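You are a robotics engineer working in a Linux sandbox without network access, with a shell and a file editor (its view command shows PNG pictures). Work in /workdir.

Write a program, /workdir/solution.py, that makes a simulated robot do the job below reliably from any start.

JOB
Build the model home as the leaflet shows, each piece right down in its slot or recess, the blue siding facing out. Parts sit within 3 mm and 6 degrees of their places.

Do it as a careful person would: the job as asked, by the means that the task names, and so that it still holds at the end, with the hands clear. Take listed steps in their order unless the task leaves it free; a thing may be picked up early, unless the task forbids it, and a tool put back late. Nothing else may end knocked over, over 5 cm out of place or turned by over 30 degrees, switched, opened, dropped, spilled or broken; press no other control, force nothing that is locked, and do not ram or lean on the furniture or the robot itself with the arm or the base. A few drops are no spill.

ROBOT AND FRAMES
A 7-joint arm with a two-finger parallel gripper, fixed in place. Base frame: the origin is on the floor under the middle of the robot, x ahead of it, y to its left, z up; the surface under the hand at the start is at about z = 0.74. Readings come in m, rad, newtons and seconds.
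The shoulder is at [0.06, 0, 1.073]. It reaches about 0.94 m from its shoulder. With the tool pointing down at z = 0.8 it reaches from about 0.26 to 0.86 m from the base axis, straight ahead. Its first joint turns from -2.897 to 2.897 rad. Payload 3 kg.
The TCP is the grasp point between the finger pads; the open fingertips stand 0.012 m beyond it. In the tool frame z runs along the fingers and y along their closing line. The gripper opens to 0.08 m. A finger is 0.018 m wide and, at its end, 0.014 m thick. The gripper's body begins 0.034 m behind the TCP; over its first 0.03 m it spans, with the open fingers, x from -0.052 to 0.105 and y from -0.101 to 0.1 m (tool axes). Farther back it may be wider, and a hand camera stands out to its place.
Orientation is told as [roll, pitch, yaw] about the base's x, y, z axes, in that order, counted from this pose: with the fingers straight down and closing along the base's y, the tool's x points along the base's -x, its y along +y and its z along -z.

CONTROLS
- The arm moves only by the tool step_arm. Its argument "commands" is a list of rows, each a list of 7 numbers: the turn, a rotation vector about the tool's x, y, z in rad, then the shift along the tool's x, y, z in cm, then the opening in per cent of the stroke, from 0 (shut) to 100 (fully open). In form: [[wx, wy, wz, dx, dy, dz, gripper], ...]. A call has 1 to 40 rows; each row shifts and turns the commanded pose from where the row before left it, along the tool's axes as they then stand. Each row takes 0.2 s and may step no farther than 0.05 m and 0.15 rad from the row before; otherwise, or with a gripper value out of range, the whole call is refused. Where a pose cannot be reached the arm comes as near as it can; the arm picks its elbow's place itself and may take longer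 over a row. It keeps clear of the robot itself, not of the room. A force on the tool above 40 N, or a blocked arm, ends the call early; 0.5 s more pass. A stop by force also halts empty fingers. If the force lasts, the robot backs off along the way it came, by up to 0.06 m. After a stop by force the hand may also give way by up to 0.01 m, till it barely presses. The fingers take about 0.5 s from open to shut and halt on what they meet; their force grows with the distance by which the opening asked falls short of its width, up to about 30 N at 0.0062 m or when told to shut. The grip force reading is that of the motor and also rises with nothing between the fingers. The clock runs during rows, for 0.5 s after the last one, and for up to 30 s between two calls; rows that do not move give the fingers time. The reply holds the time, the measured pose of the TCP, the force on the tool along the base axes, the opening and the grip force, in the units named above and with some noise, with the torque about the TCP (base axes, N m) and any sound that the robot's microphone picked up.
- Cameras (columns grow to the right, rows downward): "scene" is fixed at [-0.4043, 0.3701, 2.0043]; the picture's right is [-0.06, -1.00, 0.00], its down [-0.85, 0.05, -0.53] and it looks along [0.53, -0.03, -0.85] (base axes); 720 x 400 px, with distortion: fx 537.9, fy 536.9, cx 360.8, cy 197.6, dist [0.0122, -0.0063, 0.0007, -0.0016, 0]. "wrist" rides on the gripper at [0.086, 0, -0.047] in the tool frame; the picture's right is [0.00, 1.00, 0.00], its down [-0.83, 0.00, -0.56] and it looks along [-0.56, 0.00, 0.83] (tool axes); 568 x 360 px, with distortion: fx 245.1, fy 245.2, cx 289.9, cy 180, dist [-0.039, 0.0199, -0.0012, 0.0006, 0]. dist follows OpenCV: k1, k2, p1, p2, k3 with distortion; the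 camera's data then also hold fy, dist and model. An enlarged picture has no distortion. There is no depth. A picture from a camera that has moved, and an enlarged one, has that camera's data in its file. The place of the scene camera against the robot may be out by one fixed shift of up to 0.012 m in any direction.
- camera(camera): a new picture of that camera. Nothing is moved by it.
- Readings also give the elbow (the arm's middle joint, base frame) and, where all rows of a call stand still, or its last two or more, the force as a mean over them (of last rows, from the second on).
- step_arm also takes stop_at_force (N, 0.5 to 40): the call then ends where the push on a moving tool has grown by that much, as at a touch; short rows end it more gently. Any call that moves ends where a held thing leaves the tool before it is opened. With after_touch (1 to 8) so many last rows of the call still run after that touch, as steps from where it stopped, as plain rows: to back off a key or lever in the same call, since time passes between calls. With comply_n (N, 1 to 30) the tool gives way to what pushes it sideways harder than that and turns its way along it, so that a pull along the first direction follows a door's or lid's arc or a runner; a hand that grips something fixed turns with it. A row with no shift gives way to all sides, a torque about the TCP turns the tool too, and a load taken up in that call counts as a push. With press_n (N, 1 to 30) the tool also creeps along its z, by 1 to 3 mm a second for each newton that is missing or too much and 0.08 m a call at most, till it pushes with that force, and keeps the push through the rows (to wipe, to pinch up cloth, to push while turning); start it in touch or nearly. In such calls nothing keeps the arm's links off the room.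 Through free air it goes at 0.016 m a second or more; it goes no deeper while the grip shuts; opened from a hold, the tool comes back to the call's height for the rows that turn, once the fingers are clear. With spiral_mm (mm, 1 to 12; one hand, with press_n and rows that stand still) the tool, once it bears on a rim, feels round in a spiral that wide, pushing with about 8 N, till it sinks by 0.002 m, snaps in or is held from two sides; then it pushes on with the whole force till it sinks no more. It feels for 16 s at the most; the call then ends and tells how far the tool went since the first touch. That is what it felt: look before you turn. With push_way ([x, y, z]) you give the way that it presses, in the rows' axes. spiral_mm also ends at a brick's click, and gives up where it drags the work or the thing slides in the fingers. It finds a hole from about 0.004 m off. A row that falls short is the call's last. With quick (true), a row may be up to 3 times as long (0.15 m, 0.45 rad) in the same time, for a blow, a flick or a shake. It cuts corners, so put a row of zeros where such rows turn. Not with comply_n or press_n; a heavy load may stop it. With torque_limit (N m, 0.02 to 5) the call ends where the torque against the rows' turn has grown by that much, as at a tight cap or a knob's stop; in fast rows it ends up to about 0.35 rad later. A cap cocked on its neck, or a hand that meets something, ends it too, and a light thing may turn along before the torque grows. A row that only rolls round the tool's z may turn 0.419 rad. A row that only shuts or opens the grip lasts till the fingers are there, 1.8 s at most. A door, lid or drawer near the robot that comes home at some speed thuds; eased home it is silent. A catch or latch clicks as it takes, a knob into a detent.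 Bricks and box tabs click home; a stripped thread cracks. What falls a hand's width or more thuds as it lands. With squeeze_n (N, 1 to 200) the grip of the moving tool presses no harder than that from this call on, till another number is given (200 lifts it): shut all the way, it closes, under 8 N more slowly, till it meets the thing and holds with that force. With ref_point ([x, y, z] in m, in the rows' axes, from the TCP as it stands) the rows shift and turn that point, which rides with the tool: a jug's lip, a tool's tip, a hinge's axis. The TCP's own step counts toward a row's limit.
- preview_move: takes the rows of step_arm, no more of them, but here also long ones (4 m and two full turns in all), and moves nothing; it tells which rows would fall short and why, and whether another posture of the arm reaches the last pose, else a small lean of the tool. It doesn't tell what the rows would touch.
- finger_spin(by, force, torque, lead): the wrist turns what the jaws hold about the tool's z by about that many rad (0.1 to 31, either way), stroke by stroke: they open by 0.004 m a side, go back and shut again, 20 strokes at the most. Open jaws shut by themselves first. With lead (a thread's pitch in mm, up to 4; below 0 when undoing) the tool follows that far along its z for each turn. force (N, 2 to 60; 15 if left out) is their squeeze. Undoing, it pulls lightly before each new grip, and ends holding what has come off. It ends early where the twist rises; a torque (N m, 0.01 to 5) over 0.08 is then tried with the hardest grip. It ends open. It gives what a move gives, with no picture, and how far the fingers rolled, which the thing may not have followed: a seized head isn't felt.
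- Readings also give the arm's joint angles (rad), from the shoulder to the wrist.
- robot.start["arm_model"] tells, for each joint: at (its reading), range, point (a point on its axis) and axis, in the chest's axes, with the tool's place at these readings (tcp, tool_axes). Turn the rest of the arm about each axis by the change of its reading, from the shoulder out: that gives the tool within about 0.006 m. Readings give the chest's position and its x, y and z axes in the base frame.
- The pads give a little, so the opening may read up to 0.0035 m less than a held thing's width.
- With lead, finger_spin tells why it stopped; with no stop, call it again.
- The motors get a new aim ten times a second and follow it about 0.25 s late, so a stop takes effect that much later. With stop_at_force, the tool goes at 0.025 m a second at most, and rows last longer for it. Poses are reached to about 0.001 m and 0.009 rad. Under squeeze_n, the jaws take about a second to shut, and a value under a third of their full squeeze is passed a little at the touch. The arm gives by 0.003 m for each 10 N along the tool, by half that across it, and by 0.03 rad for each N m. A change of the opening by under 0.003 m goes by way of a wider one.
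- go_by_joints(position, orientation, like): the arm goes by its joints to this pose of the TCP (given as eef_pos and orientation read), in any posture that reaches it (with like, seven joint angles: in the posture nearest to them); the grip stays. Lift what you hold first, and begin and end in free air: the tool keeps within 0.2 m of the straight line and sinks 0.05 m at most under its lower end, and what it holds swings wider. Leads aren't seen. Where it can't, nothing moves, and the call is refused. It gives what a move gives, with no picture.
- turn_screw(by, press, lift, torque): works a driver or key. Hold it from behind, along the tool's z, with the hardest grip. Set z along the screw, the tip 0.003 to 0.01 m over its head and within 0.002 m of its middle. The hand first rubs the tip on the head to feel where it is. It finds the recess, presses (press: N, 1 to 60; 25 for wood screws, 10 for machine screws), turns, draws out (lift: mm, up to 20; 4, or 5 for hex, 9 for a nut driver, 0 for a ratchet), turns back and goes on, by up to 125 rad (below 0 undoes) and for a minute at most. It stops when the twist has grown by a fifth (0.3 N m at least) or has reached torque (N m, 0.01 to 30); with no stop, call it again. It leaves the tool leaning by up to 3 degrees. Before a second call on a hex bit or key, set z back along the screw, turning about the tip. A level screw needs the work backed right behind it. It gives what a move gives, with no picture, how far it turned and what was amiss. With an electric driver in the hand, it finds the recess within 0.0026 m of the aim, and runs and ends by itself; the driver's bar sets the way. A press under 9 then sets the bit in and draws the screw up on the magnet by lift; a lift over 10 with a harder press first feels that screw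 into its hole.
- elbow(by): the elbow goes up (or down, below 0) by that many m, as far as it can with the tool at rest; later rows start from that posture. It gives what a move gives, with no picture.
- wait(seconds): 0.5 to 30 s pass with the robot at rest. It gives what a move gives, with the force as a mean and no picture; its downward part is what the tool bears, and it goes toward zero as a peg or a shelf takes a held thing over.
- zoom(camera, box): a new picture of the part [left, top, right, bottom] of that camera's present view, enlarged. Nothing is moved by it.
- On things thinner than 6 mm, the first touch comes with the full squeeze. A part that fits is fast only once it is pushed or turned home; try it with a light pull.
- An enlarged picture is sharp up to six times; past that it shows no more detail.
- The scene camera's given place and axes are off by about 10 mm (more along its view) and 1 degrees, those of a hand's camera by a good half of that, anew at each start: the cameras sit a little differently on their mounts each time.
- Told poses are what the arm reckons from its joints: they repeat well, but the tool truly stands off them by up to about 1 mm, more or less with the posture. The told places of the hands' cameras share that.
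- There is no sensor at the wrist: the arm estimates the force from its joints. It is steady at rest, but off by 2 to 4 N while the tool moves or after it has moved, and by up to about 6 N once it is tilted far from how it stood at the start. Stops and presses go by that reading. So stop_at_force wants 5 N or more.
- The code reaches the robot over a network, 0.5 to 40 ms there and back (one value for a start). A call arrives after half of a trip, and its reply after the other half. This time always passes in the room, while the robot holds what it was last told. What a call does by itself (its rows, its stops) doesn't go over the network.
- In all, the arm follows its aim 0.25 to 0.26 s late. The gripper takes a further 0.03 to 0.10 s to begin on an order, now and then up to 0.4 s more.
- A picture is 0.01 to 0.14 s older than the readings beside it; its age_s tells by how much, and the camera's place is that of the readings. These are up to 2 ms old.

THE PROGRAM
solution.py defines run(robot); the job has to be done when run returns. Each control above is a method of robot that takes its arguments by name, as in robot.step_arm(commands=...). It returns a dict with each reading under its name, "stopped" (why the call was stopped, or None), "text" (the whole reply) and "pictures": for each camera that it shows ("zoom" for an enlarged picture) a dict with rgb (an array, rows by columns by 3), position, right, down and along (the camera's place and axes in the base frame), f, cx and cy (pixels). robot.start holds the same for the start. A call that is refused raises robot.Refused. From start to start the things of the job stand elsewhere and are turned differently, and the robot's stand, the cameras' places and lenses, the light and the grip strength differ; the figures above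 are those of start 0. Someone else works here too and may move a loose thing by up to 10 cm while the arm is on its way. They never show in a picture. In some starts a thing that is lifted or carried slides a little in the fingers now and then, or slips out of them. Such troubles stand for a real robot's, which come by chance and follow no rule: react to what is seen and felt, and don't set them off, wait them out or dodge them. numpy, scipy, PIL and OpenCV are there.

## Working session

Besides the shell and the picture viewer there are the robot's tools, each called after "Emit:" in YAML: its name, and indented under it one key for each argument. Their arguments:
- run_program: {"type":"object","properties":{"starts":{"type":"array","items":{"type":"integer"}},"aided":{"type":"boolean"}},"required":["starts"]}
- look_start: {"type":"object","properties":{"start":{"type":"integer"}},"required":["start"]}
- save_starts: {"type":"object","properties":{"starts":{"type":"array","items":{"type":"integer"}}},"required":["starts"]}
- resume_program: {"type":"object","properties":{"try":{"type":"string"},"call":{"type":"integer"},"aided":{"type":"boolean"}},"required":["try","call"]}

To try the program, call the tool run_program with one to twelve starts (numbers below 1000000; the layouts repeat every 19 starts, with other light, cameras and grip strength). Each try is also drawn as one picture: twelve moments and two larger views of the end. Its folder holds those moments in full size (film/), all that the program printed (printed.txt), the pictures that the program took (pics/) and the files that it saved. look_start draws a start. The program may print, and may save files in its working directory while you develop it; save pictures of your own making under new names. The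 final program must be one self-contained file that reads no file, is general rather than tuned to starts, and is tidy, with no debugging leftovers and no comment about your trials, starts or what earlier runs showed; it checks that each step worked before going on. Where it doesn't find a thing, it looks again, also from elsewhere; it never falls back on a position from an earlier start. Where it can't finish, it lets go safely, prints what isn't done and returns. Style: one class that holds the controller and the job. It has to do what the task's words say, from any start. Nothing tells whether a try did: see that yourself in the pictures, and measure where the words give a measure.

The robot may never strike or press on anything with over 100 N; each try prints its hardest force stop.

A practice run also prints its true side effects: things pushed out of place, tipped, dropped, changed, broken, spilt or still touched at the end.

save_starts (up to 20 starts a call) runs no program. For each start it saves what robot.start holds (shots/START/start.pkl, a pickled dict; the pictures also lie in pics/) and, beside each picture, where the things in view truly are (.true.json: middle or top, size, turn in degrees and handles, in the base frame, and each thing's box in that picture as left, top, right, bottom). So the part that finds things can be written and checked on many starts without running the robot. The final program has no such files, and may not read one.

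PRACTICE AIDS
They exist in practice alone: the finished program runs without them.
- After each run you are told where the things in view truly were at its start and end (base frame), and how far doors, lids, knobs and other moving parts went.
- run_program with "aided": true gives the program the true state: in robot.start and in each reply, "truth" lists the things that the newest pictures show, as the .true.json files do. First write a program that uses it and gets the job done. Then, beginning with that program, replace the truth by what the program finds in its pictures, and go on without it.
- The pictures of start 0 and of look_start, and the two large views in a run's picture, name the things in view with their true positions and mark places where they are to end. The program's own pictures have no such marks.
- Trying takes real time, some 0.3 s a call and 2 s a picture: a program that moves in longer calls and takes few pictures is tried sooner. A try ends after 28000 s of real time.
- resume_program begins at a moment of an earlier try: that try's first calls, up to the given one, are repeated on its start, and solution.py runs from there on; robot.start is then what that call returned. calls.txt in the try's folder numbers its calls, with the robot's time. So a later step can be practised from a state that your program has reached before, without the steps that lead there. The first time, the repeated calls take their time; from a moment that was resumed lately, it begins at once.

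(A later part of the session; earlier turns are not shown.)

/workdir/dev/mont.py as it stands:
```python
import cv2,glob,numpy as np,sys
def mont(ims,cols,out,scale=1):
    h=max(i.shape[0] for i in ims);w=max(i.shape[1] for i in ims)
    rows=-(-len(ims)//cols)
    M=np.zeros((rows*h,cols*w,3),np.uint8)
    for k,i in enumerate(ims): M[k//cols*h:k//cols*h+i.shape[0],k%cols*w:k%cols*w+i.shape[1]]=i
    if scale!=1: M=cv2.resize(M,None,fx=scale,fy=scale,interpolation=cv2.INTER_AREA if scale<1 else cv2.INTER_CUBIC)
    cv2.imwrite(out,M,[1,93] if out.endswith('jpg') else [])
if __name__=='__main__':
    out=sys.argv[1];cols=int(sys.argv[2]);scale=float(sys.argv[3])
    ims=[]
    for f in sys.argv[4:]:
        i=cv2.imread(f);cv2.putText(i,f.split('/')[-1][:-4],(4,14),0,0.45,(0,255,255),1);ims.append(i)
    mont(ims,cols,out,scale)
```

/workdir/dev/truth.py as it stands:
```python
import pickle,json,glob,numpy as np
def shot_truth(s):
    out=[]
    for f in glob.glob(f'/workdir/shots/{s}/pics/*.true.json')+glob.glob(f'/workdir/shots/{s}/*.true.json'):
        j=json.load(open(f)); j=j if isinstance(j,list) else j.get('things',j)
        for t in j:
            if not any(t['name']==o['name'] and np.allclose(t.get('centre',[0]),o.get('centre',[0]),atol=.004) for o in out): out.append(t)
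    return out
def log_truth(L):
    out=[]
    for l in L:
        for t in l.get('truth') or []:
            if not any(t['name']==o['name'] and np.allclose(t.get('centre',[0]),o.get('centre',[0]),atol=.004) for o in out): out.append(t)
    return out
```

```bash
cd /workdir; wc -l dev/src/*.py dev/hooks.py dev/core.py; ls runs | tail -30; df -h . | tail -1; cat dev/src/10_geometry.py
```

```text
  243 dev/src/10_geometry.py
  131 dev/src/20_kit.py
  371 dev/src/30_vision.py
   62 dev/src/40_arm.py
  737 dev/src/50_builder.py
   65 dev/hooks.py
   47 dev/core.py
 1656 total
010_start38
010_start42
010_start46
011_start57
011_start58
011_start59
011_start60
011_start62
011_start64
011_start65
011_start71
011_start72
011_start73
011_start74
011_start75
012_start60
013_start60
014_start60
015_start57
015_start58
015_start62
015_start64
015_start65
015_start72
015_start74
015_start75
015_start85
015_start86
015_start87
015_start88
/dev/vda        252G  3.4G   78G   5% /
"""Builds the model home with a seven-joint arm and its wrist camera.

Every piece is described as a few convex solids. The same solids are matched against the pictures,
hide what lies behind them and keep the hand clear. Lengths are in mm, angles in rad, and a pose
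is a 4 x 4 matrix in the robot's base frame.
"""
import functools
import itertools
from types import SimpleNamespace as Record

import cv2
import numpy as np
from scipy.ndimage import gaussian_filter1d
from scipy.optimize import least_squares
from scipy.spatial.transform import Rotation

TABLE = 740.0
SHOULDER = np.array([60.0, 0.0, 1073.0])
UP = np.array([0.0, 0.0, 1.0])


# ---------------------------------------------------------------- poses

def twist(shift=(0, 0, 0), turn=(0, 0, 0)):
    """The pose with this origin, turned by this rotation vector."""
    pose = np.eye(4)
    pose[:3, :3] = cv2.Rodrigues(np.array(turn, float))[0]
    pose[:3, 3] = shift
    return pose


def at(x=0.0, y=0.0, z=0.0, yaw=0.0):
    return twist((x, y, z), (0, 0, yaw))


def inverse(pose):
    result = np.eye(4)
    result[:3, :3] = pose[:3, :3].T
    result[:3, 3] = -pose[:3, 3] @ pose[:3, :3]
    return result


def apply(pose, points):
    return np.asarray(points, float) @ pose[:3, :3].T + pose[:3, 3]


def turn_of(pose):
    return Rotation.from_matrix(pose[:3, :3]).as_rotvec()


def nudged(pose, frame, step):
    """The pose after a shift and a turn (six numbers) along and about the axes of a frame."""
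    return frame @ twist(step[:3], step[3:]) @ inverse(frame) @ pose


def step_to(pose, goal, frame):
    """The shift and turn in a frame that nudge a pose to a goal."""
    change = inverse(frame) @ goal @ inverse(pose) @ frame
    return np.r_[change[:3, 3], turn_of(change)]


def levelled(pose):
    return at(*pose[:3, 3], np.arctan2(pose[1, 0], pose[0, 0]))


def apart(points, first, second):
    """How far the points move at most from one pose to another."""
    return np.linalg.norm(apply(first, points) - apply(second, points), axis=-1).max()


def unit(vectors):
    return vectors / (np.linalg.norm(vectors, axis=-1, keepdims=True) + 1e-12)


def wrap(angle):
    return (angle + np.pi) % (2 * np.pi) - np.pi


def heading(point):
    return np.arctan2(point[1] - SHOULDER[1], point[0] - SHOULDER[0])


def polar(radius, angle, z):
    return np.array([SHOULDER[0] + radius * np.cos(angle), radius * np.sin(angle), z])


def hand_pose(point, yaw, tilt=0.0):
    """Fingers down, the camera looking along the yaw; a positive tilt raises its view."""
    return at(*point, yaw) @ twist(turn=(0, np.pi - tilt, 0))


def yaw_of_hand(tool):
    return np.arctan2(-tool[0, 1], tool[1, 1])


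def lattice(reach, step, axes=2):
    """Evenly spaced shifts around zero, within the reach along the first few axes."""
    ticks = step * np.arange(-round(reach / step), round(reach / step) + 1)
    return np.array(list(itertools.product(*[ticks] * axes, *[[0.0]] * (3 - axes))))


# ---------------------------------------------------------------- solids and shapes

def loft(first, second, colour):
    """The convex solid between two rings of corners."""
    first, second = np.array(first, float), np.array(second, float)
    count = len(first)
    middle = (first.mean(0) + second.mean(0)) / 2
    faces, edges = [first, second], []
    for i in range(count):
        j = (i + 1) % count
        faces.append(np.array([first[i], first[j], second[j], second[i]]))
        edges += [(first[i], first[j], 0, 2 + i), (second[i], second[j], 1, 2 + i),
                  (first[j], second[j], 2 + i, 2 + j)]
    normals = unit(np.array([np.cross(f[1] - f[0], f[2] - f[0]) for f in faces]))
    normals *= np.sign([n @ (f[0] - middle) for n, f in zip(normals, faces)])[:, None]
    planes = np.array([[*n, -n @ f[0]] for n, f in zip(normals, faces)])
    return Record(faces=faces, edges=edges, planes=planes, colour=colour)


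def oblong(x0, x1, y0, y1, z):
    return [(x0, y0, z), (x1, y0, z), (x1, y1, z), (x0, y1, z)]


def box(x0, x1, y0, y1, z0, z1, colour=None):
    return loft(oblong(x0, x1, y0, y1, z0), oblong(x0, x1, y0, y1, z1), colour)


def cone(r0, z0, r1, z1, colour=None):
    ring = [(np.cos(a), np.sin(a)) for a in np.arange(16) * np.pi / 8]
    return loft([(r0 * c, r0 * s, z0) for c, s in ring], [(r1 * c, r1 * s, z1) for c, s in ring], colour)


def patch(x, y, length, width, z, colour):
    """A flat mark on a level face, such as the mouth of a slot."""
    return box(x - length / 2, x + length / 2, y - width / 2, y + width / 2, z, z + 0.02, colour)


def gaps(planes, points):
    """For each point and solid, how far the point lies outside it (below zero: inside)."""
    return (planes[..., :3] @ points.T + planes[..., 3:]).max(1).T


def spread(count):
    return ((np.arange(count) + 0.5) / count)[:, None]


def face_points(face, step):
    if len(face) != 4:
        return (face + face.mean(0)) / 2
    a, b, c, d = face
    u, v = (spread(max(1, round(np.linalg.norm(corner - a) / step))) for corner in (b, d))
    return ((a + (b - a) * u)[None] * (1 - v[:, None]) + (d + (c - d) * u)[None] * v[:, None]).reshape(-1, 3)


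def shape(solids, step):
    """Joins solids and samples what can be seen of them: points on edges and on faces."""
    most = max(len(s.planes) for s in solids)
    planes = np.array([np.resize(s.planes, (most, 4)) for s in solids])
    colours = np.array([list(COLOURS).index(s.colour) if s.colour else -1 for s in solids])

    def inside(points):
        gap = gaps(planes, points)
        return np.where(gap.min(1) < 0, gap.argmin(1), -1)

    edges, skin = [], []
    for solid, colour in zip(solids, colours):
        for start, end, i, j in solid.edges:
            points = start + (end - start) * spread(max(1, round(np.linalg.norm(end - start) / step)))
            way, a, b = unit(end - start), solid.planes[i, :3], solid.planes[j, :3]
            keep, kind = np.zeros(len(points), bool), np.zeros(len(points))
            for one, other in ((a, b), (b, a)):
                inward = unit((one @ other) * one - other)
                bare = inside(points + 0.3 * inward + 0.1 * one) < 0
                level, above = (inside(points - 0.3 * inward + lift * one) for lift in (-0.1, 0.1))
                beside = np.where(above >= 0, above, level)
                differs = (beside >= 0) & (colours[beside] != colour)
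                keep |= bare & (differs | (above >= 0) | (level < 0))
                kind = np.maximum(kind, bare * np.where(differs, 2, beside >= 0))
            edges += [[*p, *way, *a, *b, k, colour] for p, k in zip(points[keep], kind[keep])]
        for face, plane in zip(solid.faces, solid.planes):
            points = face_points(face, 1.6 * step)
            skin += [[*p, *plane[:3], colour] for p in points[inside(points + 0.01 * plane[:3]) < 0]]
    edges, skin = np.array(edges), np.array(skin)
    edges = edges[np.sort(np.unique(np.round(edges[:, :3] + 0.07), axis=0, return_index=True)[1])]
    corners = np.concatenate([face for s in solids for face in s.faces[:2]])
    low, high = corners.min(0), corners.max(0)
    return Record(
        solids=solids, planes=planes, corners=corners, low=low, high=high, middle=(low + high) / 2,
        radius=np.linalg.norm(high - low) / 2, hull=np.concatenate([corners, edges[:, :3], skin[:, :3]]),
        edge=edges[:, :3], way=edges[:, 3:6], sides=edges[:, 6:12].reshape(-1, 2, 3),
        joint=edges[:, 12] == 1, border=edges[:, 12] == 2, edge_colour=edges[:, 13].astype(int),
        skin=skin[:, :3], normal=skin[:, 3:6], skin_colour=skin[:, 6].astype(int))


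def thinned(body, most):
    """The same shape with fewer points on it."""
    result = Record(**vars(body))
    for names in (('edge', 'way', 'sides', 'joint', 'border', 'edge_colour'), ('skin', 'normal', 'skin_colour')):
        stride = len(getattr(body, names[0])) // most + 1
        for name in names:
            setattr(result, name, getattr(body, name)[::stride])
    return result


def foot(body):
    """The corners that a body stands on."""
    return body.corners[body.corners[:, 2] < 0.1]


def moved(solids, pose):
    return [loft(apply(pose, s.faces[0]), apply(pose, s.faces[1]), s.colour) for s in solids]


def hidden(body, pose, eye, points):
    """Which points the body hides from the eye."""
    back = inverse(pose)
    origin = apply(back, eye)
    rays = apply(back, points) - origin
    length = np.linalg.norm(rays, axis=1)
    toward = body.middle - origin
    along = np.clip(rays @ toward / length ** 2, 0, 1)
    result = np.linalg.norm(rays * along[:, None] - toward, axis=1) < body.radius
    if result.any():
        slope = body.planes[..., :3] @ rays[result].T + 1e-9
        crossing = -(body.planes[..., :3] @ origin + body.planes[..., 3])[..., None] / slope
        enter = np.where(slope < 0, crossing, 0).max(1)
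        leave = np.where(slope > 0, crossing, np.inf).min(1)
        result[result] = ((enter < leave) & (enter < 1 - 0.25 / length[result])).any(0)
    return result


def clearance(points, obstacles, limit=60.0):
    """How near the points come to any of the (shape, pose) pairs, up to a limit."""
    least = limit
    for body, pose in obstacles:
        local = apply(inverse(pose), points)
        local = local[((local > body.low - least) & (local < body.high + least)).all(1)]
        if len(local):
            least = min(least, gaps(body.planes, local).min())
    return least
```

```bash
cd /workdir; cat dev/src/20_kit.py
```

```text
# ---------------------------------------------------------------- the kit and the hand

# Log red / green, log blue / green and log brightness, all against the table, then their spreads.
COLOURS = dict(
    white=(0.055, -0.05, 0.22, 0.045, 0.045, 0.17), grey=(0.01, 0.01, -0.06, 0.05, 0.05, 0.3),
    cream=(0.1, -0.13, 0.0, 0.06, 0.08, 0.5), water=(-0.21, 0.1, -0.05, 0.08, 0.07, 0.35),
    slate=(-0.04, 0.08, -0.35, 0.035, 0.035, 0.22), blue=(-0.18, 0.13, -0.3, 0.09, 0.07, 0.45),
    teal=(-0.72, 0.05, -0.4, 0.16, 0.07, 0.45), green=(-0.38, -0.53, -0.6, 0.13, 0.11, 0.45),
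    orange=(0.57, -0.49, -0.45, 0.11, 0.1, 0.45), wood=(0.3, -0.31, -0.4, 0.065, 0.075, 0.45),
    floor=(0.17, -0.23, -0.05, 0.045, 0.055, 0.25), beech=(0.2, -0.2, -0.47, 0.07, 0.08, 0.3),
    brown=(0.17, -0.15, -0.8, 0.08, 0.11, 0.45), clay=(0.46, -0.16, -0.9, 0.13, 0.08, 0.35),
    worktop=(0.13, -0.12, -0.55, 0.08, 0.1, 0.45), dark=(0.14, -0.13, -1.3, 0.12, 0.13, 0.55))

FLOOR, LAWN = 28.0, 15.6
QUARTER = np.pi / 2


def wall(length, tab, outside):
    """A wall on its tab; the face toward -y has the given colour."""
    halves = ((-3, 0, outside), (0, 3, 'cream')) if outside != 'cream' else ((-3, 3, 'cream'),)
    return shape([box(-length / 2, length / 2, y0, y1, 10, 66, colour) for y0, y1, colour in halves]
                 + [box(-tab / 2, tab / 2, -3, 3, 0, 10)], 5 if length > 200 else 4)


SHAPES = {
    'sofa': shape([box(-23, 23, -10, 10, 0, 13.6, 'orange'), box(-23, 23, 4.1, 10, 13.6, 23.7, 'orange'),
                   box(-23, -18.3, -10, 4.1, 13.6, 18.8, 'orange'), box(18.3, 23, -10, 4.1, 13.6, 18.8, 'orange')], 2.5),
    'kitchen counter': shape([box(-33, 33, -8.2, 8.2, 0, 21.2, 'white'), box(-33, 33, -8.2, 8.2, 21.2, 24.1, 'worktop'),
                              box(-33, 33, 5.7, 8.2, 24.1, 32, 'worktop'), box(-9.2, 9.2, -8.2, 3.6, 24.1, 24.3, 'white')], 3),
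    'bed': shape([box(-16, 16, -23, 23, 0, 16.3, 'teal'), box(-16, 16, 20, 23, 16.3, 26.3, 'brown'),
                  box(2.5, 13.5, 11.2, 18.8, 16.3, 19.2, 'white'), box(-13.5, -2.5, 11.2, 18.8, 16.3, 19.2, 'white')], 2.5),
    'bathtub': shape([box(-10, -6.9, -19, 19, 0, 19.4, 'white'), box(6.9, 10, -19, 19, 0, 19.4, 'white'),
                      box(-6.9, 6.9, -19, -15.9, 0, 19.4, 'white'), box(-6.9, 6.9, 15.9, 19, 0, 19.4, 'white'),
                      box(-6.9, 6.9, -15.9, 15.9, 0, 11, 'water')], 2.2),
    'porch': shape([box(-32, 32, -14, 14, 0, 18.3, 'wood'), box(29, 32, -14, 14, 18.3, 36.1, 'white'),
                    box(-32, -29, -14, 14, 18.3, 36.1, 'white')], 3),
    'steps': shape([box(-14, 14, -8, 8, 0, 10.8, 'wood'), box(-14, 14, 0, 8, 10.8, 15.9, 'wood')], 2),
    'tree': shape([cone(10, 0, 10, 20, 'clay'), cone(3.5, 20, 10.7, 29.7, 'green'),
                   cone(10.7, 29.7, 8.1, 43.6, 'green'), cone(8.1, 43.6, 2, 58.2, 'green')], 2.5),
    'roof': shape([loft(*[[(x, -68, 6), (x, 68, 6), (x, 68, 9), (x, 0, 34), (x, -68, 9)] for x in (-69, 69)], 'slate'),
                   box(-50, 50, -6, 6, 31, 45, 'slate'), box(-58, 58, -53, 53, 0, 6)], 5),
    'partition': wall(107, 60, 'cream'),
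    'end wall': wall(107, 80, 'blue'),
    'window wall': wall(280, 220, 'blue'),
    'door wall': wall(280, 240, 'blue'),
}

PLOT = shape(
    [box(-158.2, 158.2, -95.4, 95.4, 0, LAWN, 'green'), box(-145, 145, -40, 90, LAWN, FLOOR, 'floor')]
    + [patch(*mouth, FLOOR, 'dark') for mouth in (
        (0, 82, 220.4, 6.3), (0, -32, 240.4, 6.3), (-137, 25, 6.3, 80.4), (137, 25, 6.3, 80.4),
        (13, 25, 6.3, 60.4), (75, 25, 6.3, 60.4))]
    + [patch(*mouth, FLOOR, 'grey') for mouth in (
        (-90, 66, 67, 17), (-22, 61, 47, 21), (44, 53, 21, 39), (106, 51, 33, 47))]
    + [patch(*mouth, LAWN, 'brown') for mouth in (
        (-45, -56.5, 65, 29), (-45, -82, 29, 17), (-125, -72, 21, 21), (75, -72, 21, 21))], 5)

RACK = shape([box(-145, 145, -85, 85, 0, 17, 'beech')], 8)
IN_RACK = [('door wall', at(0, -63, 6.5)), ('window wall', at(0, -21, 6.5)),
           ('partition', at(-75.3, 21, 6.5)), ('partition', at(75.3, 21, 6.5)),
           ('end wall', at(-75.3, 63, 6.5)), ('end wall', at(75.3, 63, 6.5))]

# The leaflet's order: each piece with its place on the plot, and the way to keep it off its neighbours.
BUILD = [
    ('sofa', at(-22, 61, FLOOR - 4), (0, 0)), ('kitchen counter', at(-90, 66, FLOOR - 4), (0, 0)),
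    ('bed', at(106, 51, FLOOR - 4), (0, 0)), ('bathtub', at(44, 53, FLOOR - 4), (0, 0)),
    ('partition', at(13, 25, FLOOR - 10, QUARTER), (0, 0)), ('partition', at(75, 25, FLOOR - 10, QUARTER), (0, 0)),
    ('window wall', at(0, 82, FLOOR - 10, np.pi), (0, 4)),
    ('end wall', at(-137, 25, FLOOR - 10, -QUARTER), (0, -4)), ('end wall', at(137, 25, FLOOR - 10, QUARTER), (0, -4)),
    ('door wall', at(0, -32, FLOOR - 10), (0, -4)),
    ('roof', at(75, 25, FLOOR + 50), (0, 0)),
    ('porch', at(-45, -56.5, LAWN - 6), (0, 0)), ('steps', at(-45, -82, LAWN - 6), (0, 0)),
    ('tree', at(-125, -72, LAWN - 6), (0, 0)), ('tree', at(75, -72, LAWN - 6), (0, 0))]

# How many like turns about the vertical a piece has, and how deep it goes into its place.
LIKE_TURNS = {'bathtub': 2, 'porch': 2, 'roof': 2, 'partition': 2, 'tree': 12}
DEPTHS = {'sofa': 4, 'kitchen counter': 4, 'bed': 4, 'bathtub': 4, 'partition': 10, 'window wall': 10,
          'end wall': 10, 'door wall': 10, 'roof': 6, 'porch': 6, 'steps': 6, 'tree': 6}

# Ways to hold a piece: the hand's yaw on it, the width there, the fingertips' height, shifts along the pads.
WALL_HOLDS = [(0, 6, 46, (0, -12, 12, -16, 16))]
HOLDS = {
    'sofa': [(0, 20, 7, (0,)), (QUARTER, 46, 7, (0,))], 'kitchen counter': [(0, 16.4, 10, (0,)), (QUARTER, 66, 10, (0,))],
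    'bed': [(QUARTER, 32, 7, (0,)), (0, 46, 7, (0,))], 'bathtub': [(QUARTER, 20, 7, (0,)), (0, 38, 7, (0,))],
    'partition': WALL_HOLDS, 'window wall': WALL_HOLDS, 'end wall': WALL_HOLDS, 'door wall': WALL_HOLDS,
    'roof': [(0, 12, 35, (0, -15, 15))], 'porch': [(QUARTER, 64, tip, (0, -4)) for tip in (12, 20)] + [(0, 28, 6, (0,))],
    'steps': [(QUARTER, 28, 7.5, (0, -2, -4)), (0, 16, 3.5, (0,))],
    'tree': [(QUARTER + turn, 21.4, tip, (0,)) for turn in (0, -0.4, 0.4) for tip in (16, 23)]}

WALLS = {name for name, _ in IN_RACK}

TABLE_TOP = (shape([box(-2000, 2000, -2000, 2000, -200, 0)], 2000), at(z=TABLE))
LEAFLET_WIDTH, LEAFLET_HEIGHT, LEAFLET_LEAN = 420, 265, 0.57

# In the tool frame: the palm, the motor box, the camera and the stalk that carries it.
PALM = shape([loft(oblong(-19, 19, -101, 101, -34), oblong(-32, 32, -101, 101, -100), None),
              box(-53, -19, -17, 17, -85, -37), box(68, 106, -17, 17, -75, -34), box(19, 68, -17, 17, -85, -50),
              cone(46, -100, 46, -150)], 5)
PALM_ALONE = shape(PALM.solids[:2], 50)


def assembled(base, parts, step):
    """One shape of a base and the (shape, pose) pairs that stand on it."""
    return shape(base.solids + [solid for body, pose in parts for solid in moved(body.solids, pose)], step)


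@functools.lru_cache(maxsize=None)
def fingers(opening, margin=0):
    """Both fingers at an opening in whole mm, grown by a margin on all sides but the inner one."""
    solids = []
    for side in (-1, 1):
        tip, root = (oblong(-half - margin, half + margin, side * opening / 2, side * (opening / 2 + thick + margin), z)
                     for half, thick, z in ((9, 14, 12 + margin), (11, 27, -34)))
        solids.append(loft(tip, root, None))
    return shape(solids, 3)


@functools.lru_cache(maxsize=None)
def holds(name):
    """The tool poses on a piece at which the fingers can hold it, each with its width and how much it is shunned."""
    result = []
    tilts = (0, 0.17, -0.17, 0.35, -0.35, 0.5, -0.5, 0.65, -0.65, 0.78, -0.78)
    for (yaw, width, tip, shifts), side, tilt in itertools.product(HOLDS[name], (0, np.pi), tilts):
        for shift in shifts:
            height = tip + 5 * np.cos(tilt) + 9 * abs(np.sin(tilt))
            pose = at(yaw=yaw) @ hand_pose((shift, 0, height), side, tilt) @ at(z=-7)
            if clearance(apply(pose, PALM.hull), [(SHAPES[name], np.eye(4))], 4) >= 4:
                result.append(Record(pose=pose, width=width, cost=9 * abs(tilt) + 0.08 * abs(shift) + 0.03 * width))
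    return result
```

```bash
cd /workdir; cat dev/src/30_vision.py
```

```text
# ---------------------------------------------------------------- matching shapes to pictures

BINS = 8
CHART_REACH, CHART_CELL = 1100, 5


def log_colours(rgb):
    """Log red / green, log blue / green and log brightness of each pixel."""
    r, g, b = np.moveaxis(np.log(np.float32(rgb) + 10), -1, 0)
    return np.stack([r - g, b - g, (r + g + b) / 3], -1)


def table_tones(views):
    """The log colours of the pale, nearly grey pixels, which are mostly table."""
    tones = np.concatenate([log_colours(view.rgb[::6, ::6]).reshape(-1, 3) for view in views])
    return tones[(tones[:, 2] > 4.7) & (abs(tones[:, 0] + 0.08) < 0.17) & (abs(tones[:, 1] - 0.06) < 0.14)]


def exposure(view):
    """The table's log colour in this view; its brightness is held below where white burns out."""
    tones = table_tones([view])
    brightness = np.median(tones[:, 2]) if len(tones) > 1000 else view.white[2]
    return np.float32([*view.white[:2], min(brightness, 5.36)])


def project(view, points):
    local = apply(inverse(view.camera), points)
    return view.centre + view.focal * local[..., :2] / np.maximum(local[..., 2:], 1)


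def in_frame(view, pixels, margin=4):
    return ((pixels > margin) & (pixels < np.array(view.rgb.shape[1::-1]) - 1 - margin)).all(-1)


def scale(view, point):
    """Pixels to the mm at a point."""
    return view.focal / max(apply(inverse(view.camera), point)[2], 20)


def evidence(view, level):
    """Maps of edges in each direction and of each colour, halved in size with each level."""
    if level not in view.maps:
        if level:
            finer = evidence(view, level - 1)
            maps = [cv2.pyrDown(cv2.dilate(m, np.ones((3, 3))) if i < BINS else m) for i, m in enumerate(finer)]
        else:
            smooth = cv2.GaussianBlur(view.image, (0, 0), 1.0)
            dx, dy = (cv2.Sobel(smooth, cv2.CV_32F, *order, scale=1 / 8) for order in ((1, 0), (0, 1)))
            across = [np.linalg.norm(dx * float(np.cos(a)) + dy * float(np.sin(a)), axis=2)
                      for a in np.arange(BINS) * np.pi / BINS]
            edges = [np.maximum(across[i] - across[i - BINS // 2] - 0.008, 0) for i in range(BINS)]
            tone = log_colours(cv2.GaussianBlur(view.rgb, (0, 0), 0.8)) - exposure(view)
            colours = [1 / (1 + (((tone - np.float32(c[:3])) / np.float32(c[3:])) ** 2).sum(2) / 4) ** 2
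                       for c in COLOURS.values()]
            maps = [255 * m for m in [e / (e + 0.03) for e in edges] + colours]
        view.maps[level] = np.array(maps).astype(np.uint8)
    return view.maps[level]


def in_sight(view, points, screens):
    seen = in_frame(view, project(view, points))
    for body, pose in view.screens + screens:
        seen[seen] = ~hidden(body, pose, view.camera[:3, 3], points[seen])
    return seen


def visible_edges(body, pose, view, screens):
    """The edge points that the view shows, with their pixels, outward normals and weights."""
    facing = np.einsum('nsk,nk->ns', body.sides, apply(inverse(pose), view.camera[:3, 3]) - body.edge) > 0
    outline = (facing.sum(1) == 1) & ~body.joint & ~body.border
    sharp = (body.sides[:, 0] * body.sides[:, 1]).sum(1) < 0.8
    index = np.flatnonzero(facing.any(1) & (outline | body.border | (sharp & (body.edge_colour >= 0))))
    index = index[in_sight(view, apply(pose, body.edge[index]), [(body, pose)] + screens)]
    points = apply(pose, body.edge[index])
    pixels = project(view, points)
    tangent = unit(project(view, points + 0.1 * body.way[index] @ pose[:3, :3].T) - pixels)
    normals = tangent[:, ::-1] * (-1, 1)
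    outward = project(view, points + 0.1 * body.sides[index].sum(1) @ pose[:3, :3].T) - pixels
    normals *= np.where((normals * outward).sum(1) < 0, -1, 1)[:, None]
    return Record(points=points, pixels=pixels, normals=normals, outline=outline[index], colour=body.edge_colour[index],
                  weights=np.where(outline[index] | body.border[index], 1.0, 0.4))


def probes(body, pose, view, screens, margin):
    """Where the view should show what: rows of a point, a map of evidence and a weight."""
    eye = view.camera[:3, 3]
    edges = visible_edges(body, pose, view, screens)
    bins = np.round(np.arctan2(edges.normals[:, 1], edges.normals[:, 0]) * BINS / np.pi) % BINS
    skin, normals = apply(pose, body.skin), body.normal @ pose[:3, :3].T
    weights = (unit(eye - skin) * normals).sum(1) * (0.6 + 0.4 * normals[:, 2])
    shown = (weights > 0.05) & (body.skin_colour >= 0)
    shown[shown] = in_sight(view, skin[shown], [(body, pose)] + screens)
    rim = edges.outline & (edges.colour >= 0)
    around = edges.points[rim] + margin * edges.normals[rim] @ view.camera[:3, :2].T
    free = ~hidden(body, pose, eye, eye + 2 * (around - eye))
    return [np.c_[edges.points, bins, edges.weights],
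            np.c_[skin[shown], BINS + body.skin_colour[shown], weights[shown]],
            np.c_[around[free], BINS + edges.colour[rim][free], np.ones(free.sum())]]


def rate(body, pose, views, screens, shifts, blur):
    """How well the body matches the views at each shift of the pose, about 0 to 1.

    Edges and colours should be where the body has them, and its colours should end at its outline.
    """
    sums, weights = np.zeros((3, len(shifts))), np.zeros(3)
    for view in views:
        level = int(np.clip(np.round(np.log2(blur * scale(view, apply(pose, body.middle)))), 0, 4))
        maps = evidence(view, level)
        back = inverse(view.camera)
        offsets = np.float32(shifts @ back[:3, :3].T)[:, None]
        for kind, rows in enumerate(probes(body, pose, view, screens, 1.5 + blur)):
            x, y, z = (np.float32(apply(back, rows[:, :3]))[:, k] + offsets[..., k] for k in range(3))
            zoom = float(view.focal / 2 ** level) / z
            u, v = (np.clip(c * zoom + float(mid / 2 ** level + 0.5), 0, size - 1).astype(np.int32)
                    for c, mid, size in zip((x, y), view.centre, maps.shape[:0:-1]))
            found = maps.ravel()[(rows[:, 3].astype(np.int32) * maps.shape[1] + v) * maps.shape[2] + u]
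            sums[kind] += found @ np.float32(rows[:, 4] / 255)
            weights[kind] += rows[:, 4].sum()
    enough = 0.12 * np.array([len(body.edge), 0.5 * len(body.skin), 0.4 * len(body.edge)])
    return np.array([0.8, 0.4, -0.3]) @ (sums / np.maximum(weights, enough)[:, None])


def best_of(matches):
    return max(matches, key=lambda match: match[0])


def climb(body, pose, views, screens, blur, finest, frame=None, axes=2):
    """Improves a pose by ever finer shifts along a frame's first few axes and turns about its z."""
    body = thinned(body, 600)
    while True:
        middle = at(*apply(pose, body.middle))
        if frame is not None:
            middle[:3, :3] = frame[:3, :3]
        shifts = lattice(2 * blur, blur / 1.5, axes) @ middle[:3, :3].T
        trials = [nudged(pose, middle, (0, 0, 0, 0, 0, k * blur / body.radius)) for k in (0, -1, 1, -2, 2)]
        scores = np.array([rate(body, trial, views, screens, shifts, blur) for trial in trials])
        best, shift = np.unravel_index(scores.argmax(), scores.shape)
        pose = at(*shifts[shift]) @ trials[best]
        if blur <= finest:
            return scores.max(), pose
        blur = max(blur / 2, finest)


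def clearest(body, pose, views, count):
    """The few views that show the body nearest to their middle; those that show it whole if there are any."""
    middle, corners = apply(pose, body.middle), apply(pose, body.corners)
    seeing = [view for view in views if in_sight(view, middle[None], [])[0]]
    whole = [view for view in seeing if in_frame(view, project(view, corners), 0).all()]
    return sorted(whole or seeing, key=lambda view: abs(project(view, middle) / view.rgb.shape[1::-1] - 0.5).max())[:count]


def promise(body, spots, views):
    """For each spot, how much the edges and colours around it suggest the body, however it is turned."""
    colours, counts = np.unique(body.skin_colour[(body.normal[:, 2] > 0.5) & (body.skin_colour >= 0)], return_counts=True)
    result = np.zeros(len(spots))
    for view in views:
        pixels = project(view, spots + body.middle[2] * UP)
        seen = in_frame(view, pixels)
        if seen.any():
            maps = np.float32(evidence(view, 2)) / 255
            blur = 0.1 * body.radius * scale(view, spots[seen].mean(0))
            u, v = (pixels[seen] / 4).astype(int).T
            edges, *tints = (cv2.GaussianBlur(m, (0, 0), blur)[v, u] for m in [maps[:BINS].mean(0), *maps[BINS + colours]])
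            tint = np.exp(np.average(np.log(np.array(tints) + 0.1), axis=0, weights=np.sqrt(counts)))
            pale = np.uint8(log_colours(view.rgb[::4, ::4])[..., 2] > view.white[2] - 0.6)
            table = cv2.morphologyEx(pale, cv2.MORPH_CLOSE, np.ones((int(7 * blur) | 1,) * 2))[v, u]
            result[seen] = np.maximum(result[seen], np.minimum(edges, 0.45) * tint * (0.2 + table))
    return result


def chart_table(views):
    """Two charts on a grid: where the table top is, and how far each cell is from anything not bare table."""
    grid = lattice(CHART_REACH, CHART_CELL) + TABLE * UP
    bare, nearest = np.zeros(len(grid), np.uint8), np.ones(len(grid))
    for view in views:
        pixels = project(view, grid)
        off_middle = abs(pixels / view.rgb.shape[1::-1] - 0.5).max(1)
        better = in_sight(view, grid, []) & (off_middle < nearest)
        u, v = pixels[better].astype(int).T
        tone = log_colours(cv2.blur(view.rgb, (3, 3))[v, u]) - exposure(view)
        bare[better], nearest[better] = (abs(tone[:, :2]).max(1) < 0.1) & (tone[:, 2] > -0.6), off_middle[better]
    bare = cv2.morphologyEx(bare.reshape(round(len(grid) ** 0.5), -1), cv2.MORPH_OPEN, np.ones((3, 3)))
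    outline = max(cv2.findContours(bare, cv2.RETR_EXTERNAL, cv2.CHAIN_APPROX_SIMPLE)[0], key=cv2.contourArea)
    top = cv2.fillConvexPoly(np.zeros_like(bare), cv2.convexHull(outline), 1)
    return top > 0, CHART_CELL * cv2.distanceTransform(bare * top, cv2.DIST_L2, 5)


def charted(chart, points):
    cells = np.round((points[:, :2] + CHART_REACH) / CHART_CELL).astype(int)
    return chart[tuple(np.clip(cells, 0, len(chart) - 1).T)]


def search(body, poses, views, screens, spots):
    """Tries the poses (given about the origin) at the most promising spots; the best matches first."""
    blur = grain(body)
    spots = spots[np.argsort(-promise(body, spots, views))[:int(50000 / blur ** 2)]]
    blocks = np.round(spots / 100) @ (1, 1000, 0)
    sketch, hits = thinned(body, 250), []
    for block in np.unique(blocks):
        group = spots[blocks == block]
        centre = group.mean(0)
        near = clearest(body, at(*centre), views, 2 if body.radius > 120 else 1)
        for pose in poses if near else ():
            scores = rate(sketch, at(*centre) @ pose, near, screens, group - centre, blur)
            hits.append((scores.max(), at(*group[scores.argmax()]) @ pose))
    found = []
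    for _, pose in sorted(hits, key=lambda hit: -hit[0]):
        if len(found) < 16 and all(apart(body.corners, pose, other) > 5 * blur for other in found):
            found.append(pose)
    matches = []
    for pose in found:
        near = clearest(body, pose, views, 2)
        tries = [climb(body, pose, [view], screens, blur, 1.0) for view in near]
        if tries:
            shown = max(in_frame(view, project(view, apply(pose, body.corners)), 0).mean() for view in near)
            score, pose = best_of(tries)
            matches.append((score * (0.6 + 0.4 * shown), pose))
    return sorted(matches, key=lambda match: -match[0])


def grain(body):
    """The coarsest detail at which the body can still be told."""
    return float(np.clip(body.radius / 10, 2.5, 9))


def turns(body, span=2 * np.pi):
    """Turns about the vertical, closely enough spaced for a search."""
    count = max(1, round(span * max(3.5, body.radius / 15)))
    return [at(yaw=span * k / count) for k in range(count)]


def edge_offsets(view, pixels, normals, reach):
    """The way along each normal to the likeliest edge in the picture, and that edge's strength."""
    ticks = np.arange(-reach - 3, reach + 3.01, 0.5)
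    profile = 0
    for side in (-2, -1, 0, 1, 2):
        spots = np.float32((pixels + side * normals[:, ::-1] * (1, -1))[:, None] + ticks[:, None] * normals[:, None])
        profile += cv2.remap(view.image, spots[..., 0], spots[..., 1], cv2.INTER_LINEAR,
                             borderMode=cv2.BORDER_REPLICATE) / 5
    slope = 2 * np.linalg.norm(gaussian_filter1d(profile, 1.6, axis=1, order=1), axis=2)
    peaks = (slope >= np.roll(slope, 1, 1)) & (slope > np.roll(slope, -1, 1)) & (abs(ticks) <= reach)
    merit = peaks * np.sqrt(slope) * np.exp(-0.5 * (ticks / (0.6 * reach)) ** 2)
    best, rows = np.clip(merit.argmax(1), 1, len(ticks) - 2), np.arange(len(slope))
    before, top, after = (slope[rows, best + k] for k in (-1, 0, 1))
    between = np.clip(0.5 * (before - after) / np.minimum(before - 2 * top + after, -1e-9), -1, 1)
    return ticks[best] + 0.5 * between, top * (merit.max(1) > 0)


def edge_terms(body, pose, view, screens, reach):
    """Measures the body's edges: for each, the direction in space that it pins down and its miss in mm."""
    edges = visible_edges(body, pose, view, screens)
    if not len(edges.points):
        return np.zeros((0, 3)), np.zeros((0, 3)), np.zeros(0), np.zeros(0)
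    depth = apply(inverse(view.camera), edges.points)[:, 2]
    offsets, strength = edge_offsets(view, edges.pixels, edges.normals, max(2.5, reach * view.focal / np.median(depth)))
    slant = -((edges.pixels - view.centre) * edges.normals).sum(1) / view.focal
    pins = np.c_[edges.normals, slant] @ view.camera[:3, :3].T
    return edges.points, pins, offsets * depth / view.focal, edges.weights * strength ** 2 / (strength ** 2 + 0.02 ** 2)


def levers(frame, points, pins):
    """How far each edge moves along its pin for a shift and a turn in the frame."""
    return np.c_[pins @ frame[:3, :3], np.cross(points - frame[:3, 3], pins) @ frame[:3, :3]]


def robust_step(slopes, misses, weights, reach, play, done):
    """One least-squares step that discounts stray edges and stays near the starting guess."""
    prior = 1 / np.square(play)
    step = np.zeros(len(play))
    for _ in range(4):
        trust = weights / (1 + ((misses - slopes @ step) / (0.3 * reach)) ** 2) ** 2
        trust *= min(1, 60 / (weights.sum() + 1e-9)) / 0.3 ** 2
        step = np.linalg.solve(slopes.T * trust @ slopes + np.diag(prior), slopes.T * trust @ misses - prior * done)
    return step


def fit(body, pose, views, screens, play, axes=None, reaches=(2.5, 1.8, 1.2, 0.9, 0.9)):
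    """Lays the body's edges on those of the pictures; play is the doubt in each shift and turn."""
    frame = at(*apply(pose, body.middle))
    if axes is not None:
        frame[:3, :3] = axes[:3, :3]
    done = np.zeros(6)
    for reach in reaches:
        now = nudged(pose, frame, done)
        points, pins, misses, weights = map(np.concatenate, zip(*(edge_terms(body, now, v, screens, reach) for v in views)))
        done += robust_step(levers(frame, points, pins), misses, weights, reach, play, done)
    return nudged(pose, frame, done)


def support(body, pose, views, screens, within=0.7, least=None):
    """The share of the body's visible edges that the pictures show within so many mm.

    Where fewer edge points than the least are in sight, the share is counted against that number.
    """
    met = count = 0
    for view in views:
        misses, weights = edge_terms(body, pose, view, screens, 2 * within)[2:]
        met += weights[abs(misses) < within].sum()
        count += visible_edges(body, pose, view, screens).weights.sum()
    return met / max(count, least or 0.05 * len(body.edge))


def calibrate(views, plot):
    """The wrist camera's offset from its told place, and the plot's pose, that explain all the views."""
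    marks = []
    for view in views:
        pose = climb(PLOT, plot, [view], [], 10, 1, axes=3)[1]
        pose = fit(PLOT, pose, [view], [], (5, 5, 5, 0.02, 0.02, 0.02), reaches=(1.8, 1.5, 1.2, 0.9, 0.9))
        if support(PLOT, pose, [view], []) > 0.7:
            points = visible_edges(PLOT, pose, view, []).points[::8]
            marks.append((view, apply(inverse(pose), points), project(view, points)))
    play = np.array([10, 10, 20, 0.015, 0.015, 0.015, 30, 30, 0.01, 0.001, 0.001, 0.1])

    def unpack(x):
        step = x * play
        return twist(step[:3], step[3:6]), nudged(plot, at(*plot[:3, 3]), step[6:])

    def misses(x):
        mount, pose = unpack(x)
        result = [x]
        for view, points, pixels in marks:
            view.camera = view.told @ mount
            result.append((project(view, apply(pose, points)) - pixels).ravel() * 8 / np.sqrt(len(points)))
        return np.concatenate(result)

    return (*unpack(least_squares(misses, np.zeros(12), loss='soft_l1').x), len(marks))


def triangulate(first, second):
    """Points in space for the features that two views share."""
    sift = cv2.SIFT_create(contrastThreshold=0.02)
    rays, marks = [], []
    for view in (first, second):
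        keys, descriptors = sift.detectAndCompute(cv2.cvtColor(view.rgb, cv2.COLOR_RGB2GRAY), None)
        if len(keys) < 10:
            return np.zeros((0, 3))
        pixels = (np.array([key.pt for key in keys]) - view.centre) / view.focal
        rays.append(unit(np.c_[pixels, np.ones(len(keys))] @ view.camera[:3, :3].T))
        marks.append(descriptors)
    pairs = np.array([(best.queryIdx, best.trainIdx) for best, other in cv2.BFMatcher().knnMatch(*marks, k=2)
                      if best.distance < 0.8 * other.distance], int).reshape(-1, 2)
    a, b = rays[0][pairs[:, 0]], rays[1][pairs[:, 1]]
    base, across = second.camera[:3, 3] - first.camera[:3, 3], np.cross(a, b)
    distance = (np.cross(base, b) * across).sum(1) / ((across ** 2).sum(1) + 1e-12)
    meet = (abs(unit(across) @ base) < 3) & (distance > 150)
    return first.camera[:3, 3] + a[meet] * distance[meet, None]


def leaning_board(points, facing):
    """The leaflet's stand as an obstacle, from points on its sheet; None if there are too few."""
    points = points[(points[:, 2] > TABLE + 20) & (points[:, 2] < TABLE + LEAFLET_HEIGHT)]
    best = None
    for yaw in facing - QUARTER + np.arange(-0.9, 0.9, 0.01):
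        x, y, z = apply(inverse(at(z=TABLE, yaw=yaw)), points).T
        base = y - LEAFLET_LEAN * z
        near = abs(base[:, None] - base) < 4
        if len(near) and (best is None or near.sum(1).max() > len(best[1])):
            on_sheet = near[near.sum(1).argmax()]
            best = yaw, x[on_sheet], base[on_sheet].mean()
    if best is None or len(best[1]) < 25:
        return None
    yaw, across, base = best
    left, right = np.percentile(across, (2, 98))
    spare = max(LEAFLET_WIDTH - (right - left), 15)
    back = LEAFLET_LEAN * LEAFLET_HEIGHT
    outline = ((0, 0), (back, LEAFLET_HEIGHT), (back + 30, LEAFLET_HEIGHT), (back + 60, 0))
    ends = [[(x, y, z) for y, z in outline] for x in (left - spare, right + spare)]
    return shape([loft(*ends, None)], 100), at(z=TABLE, yaw=yaw) @ at(0, base)
```

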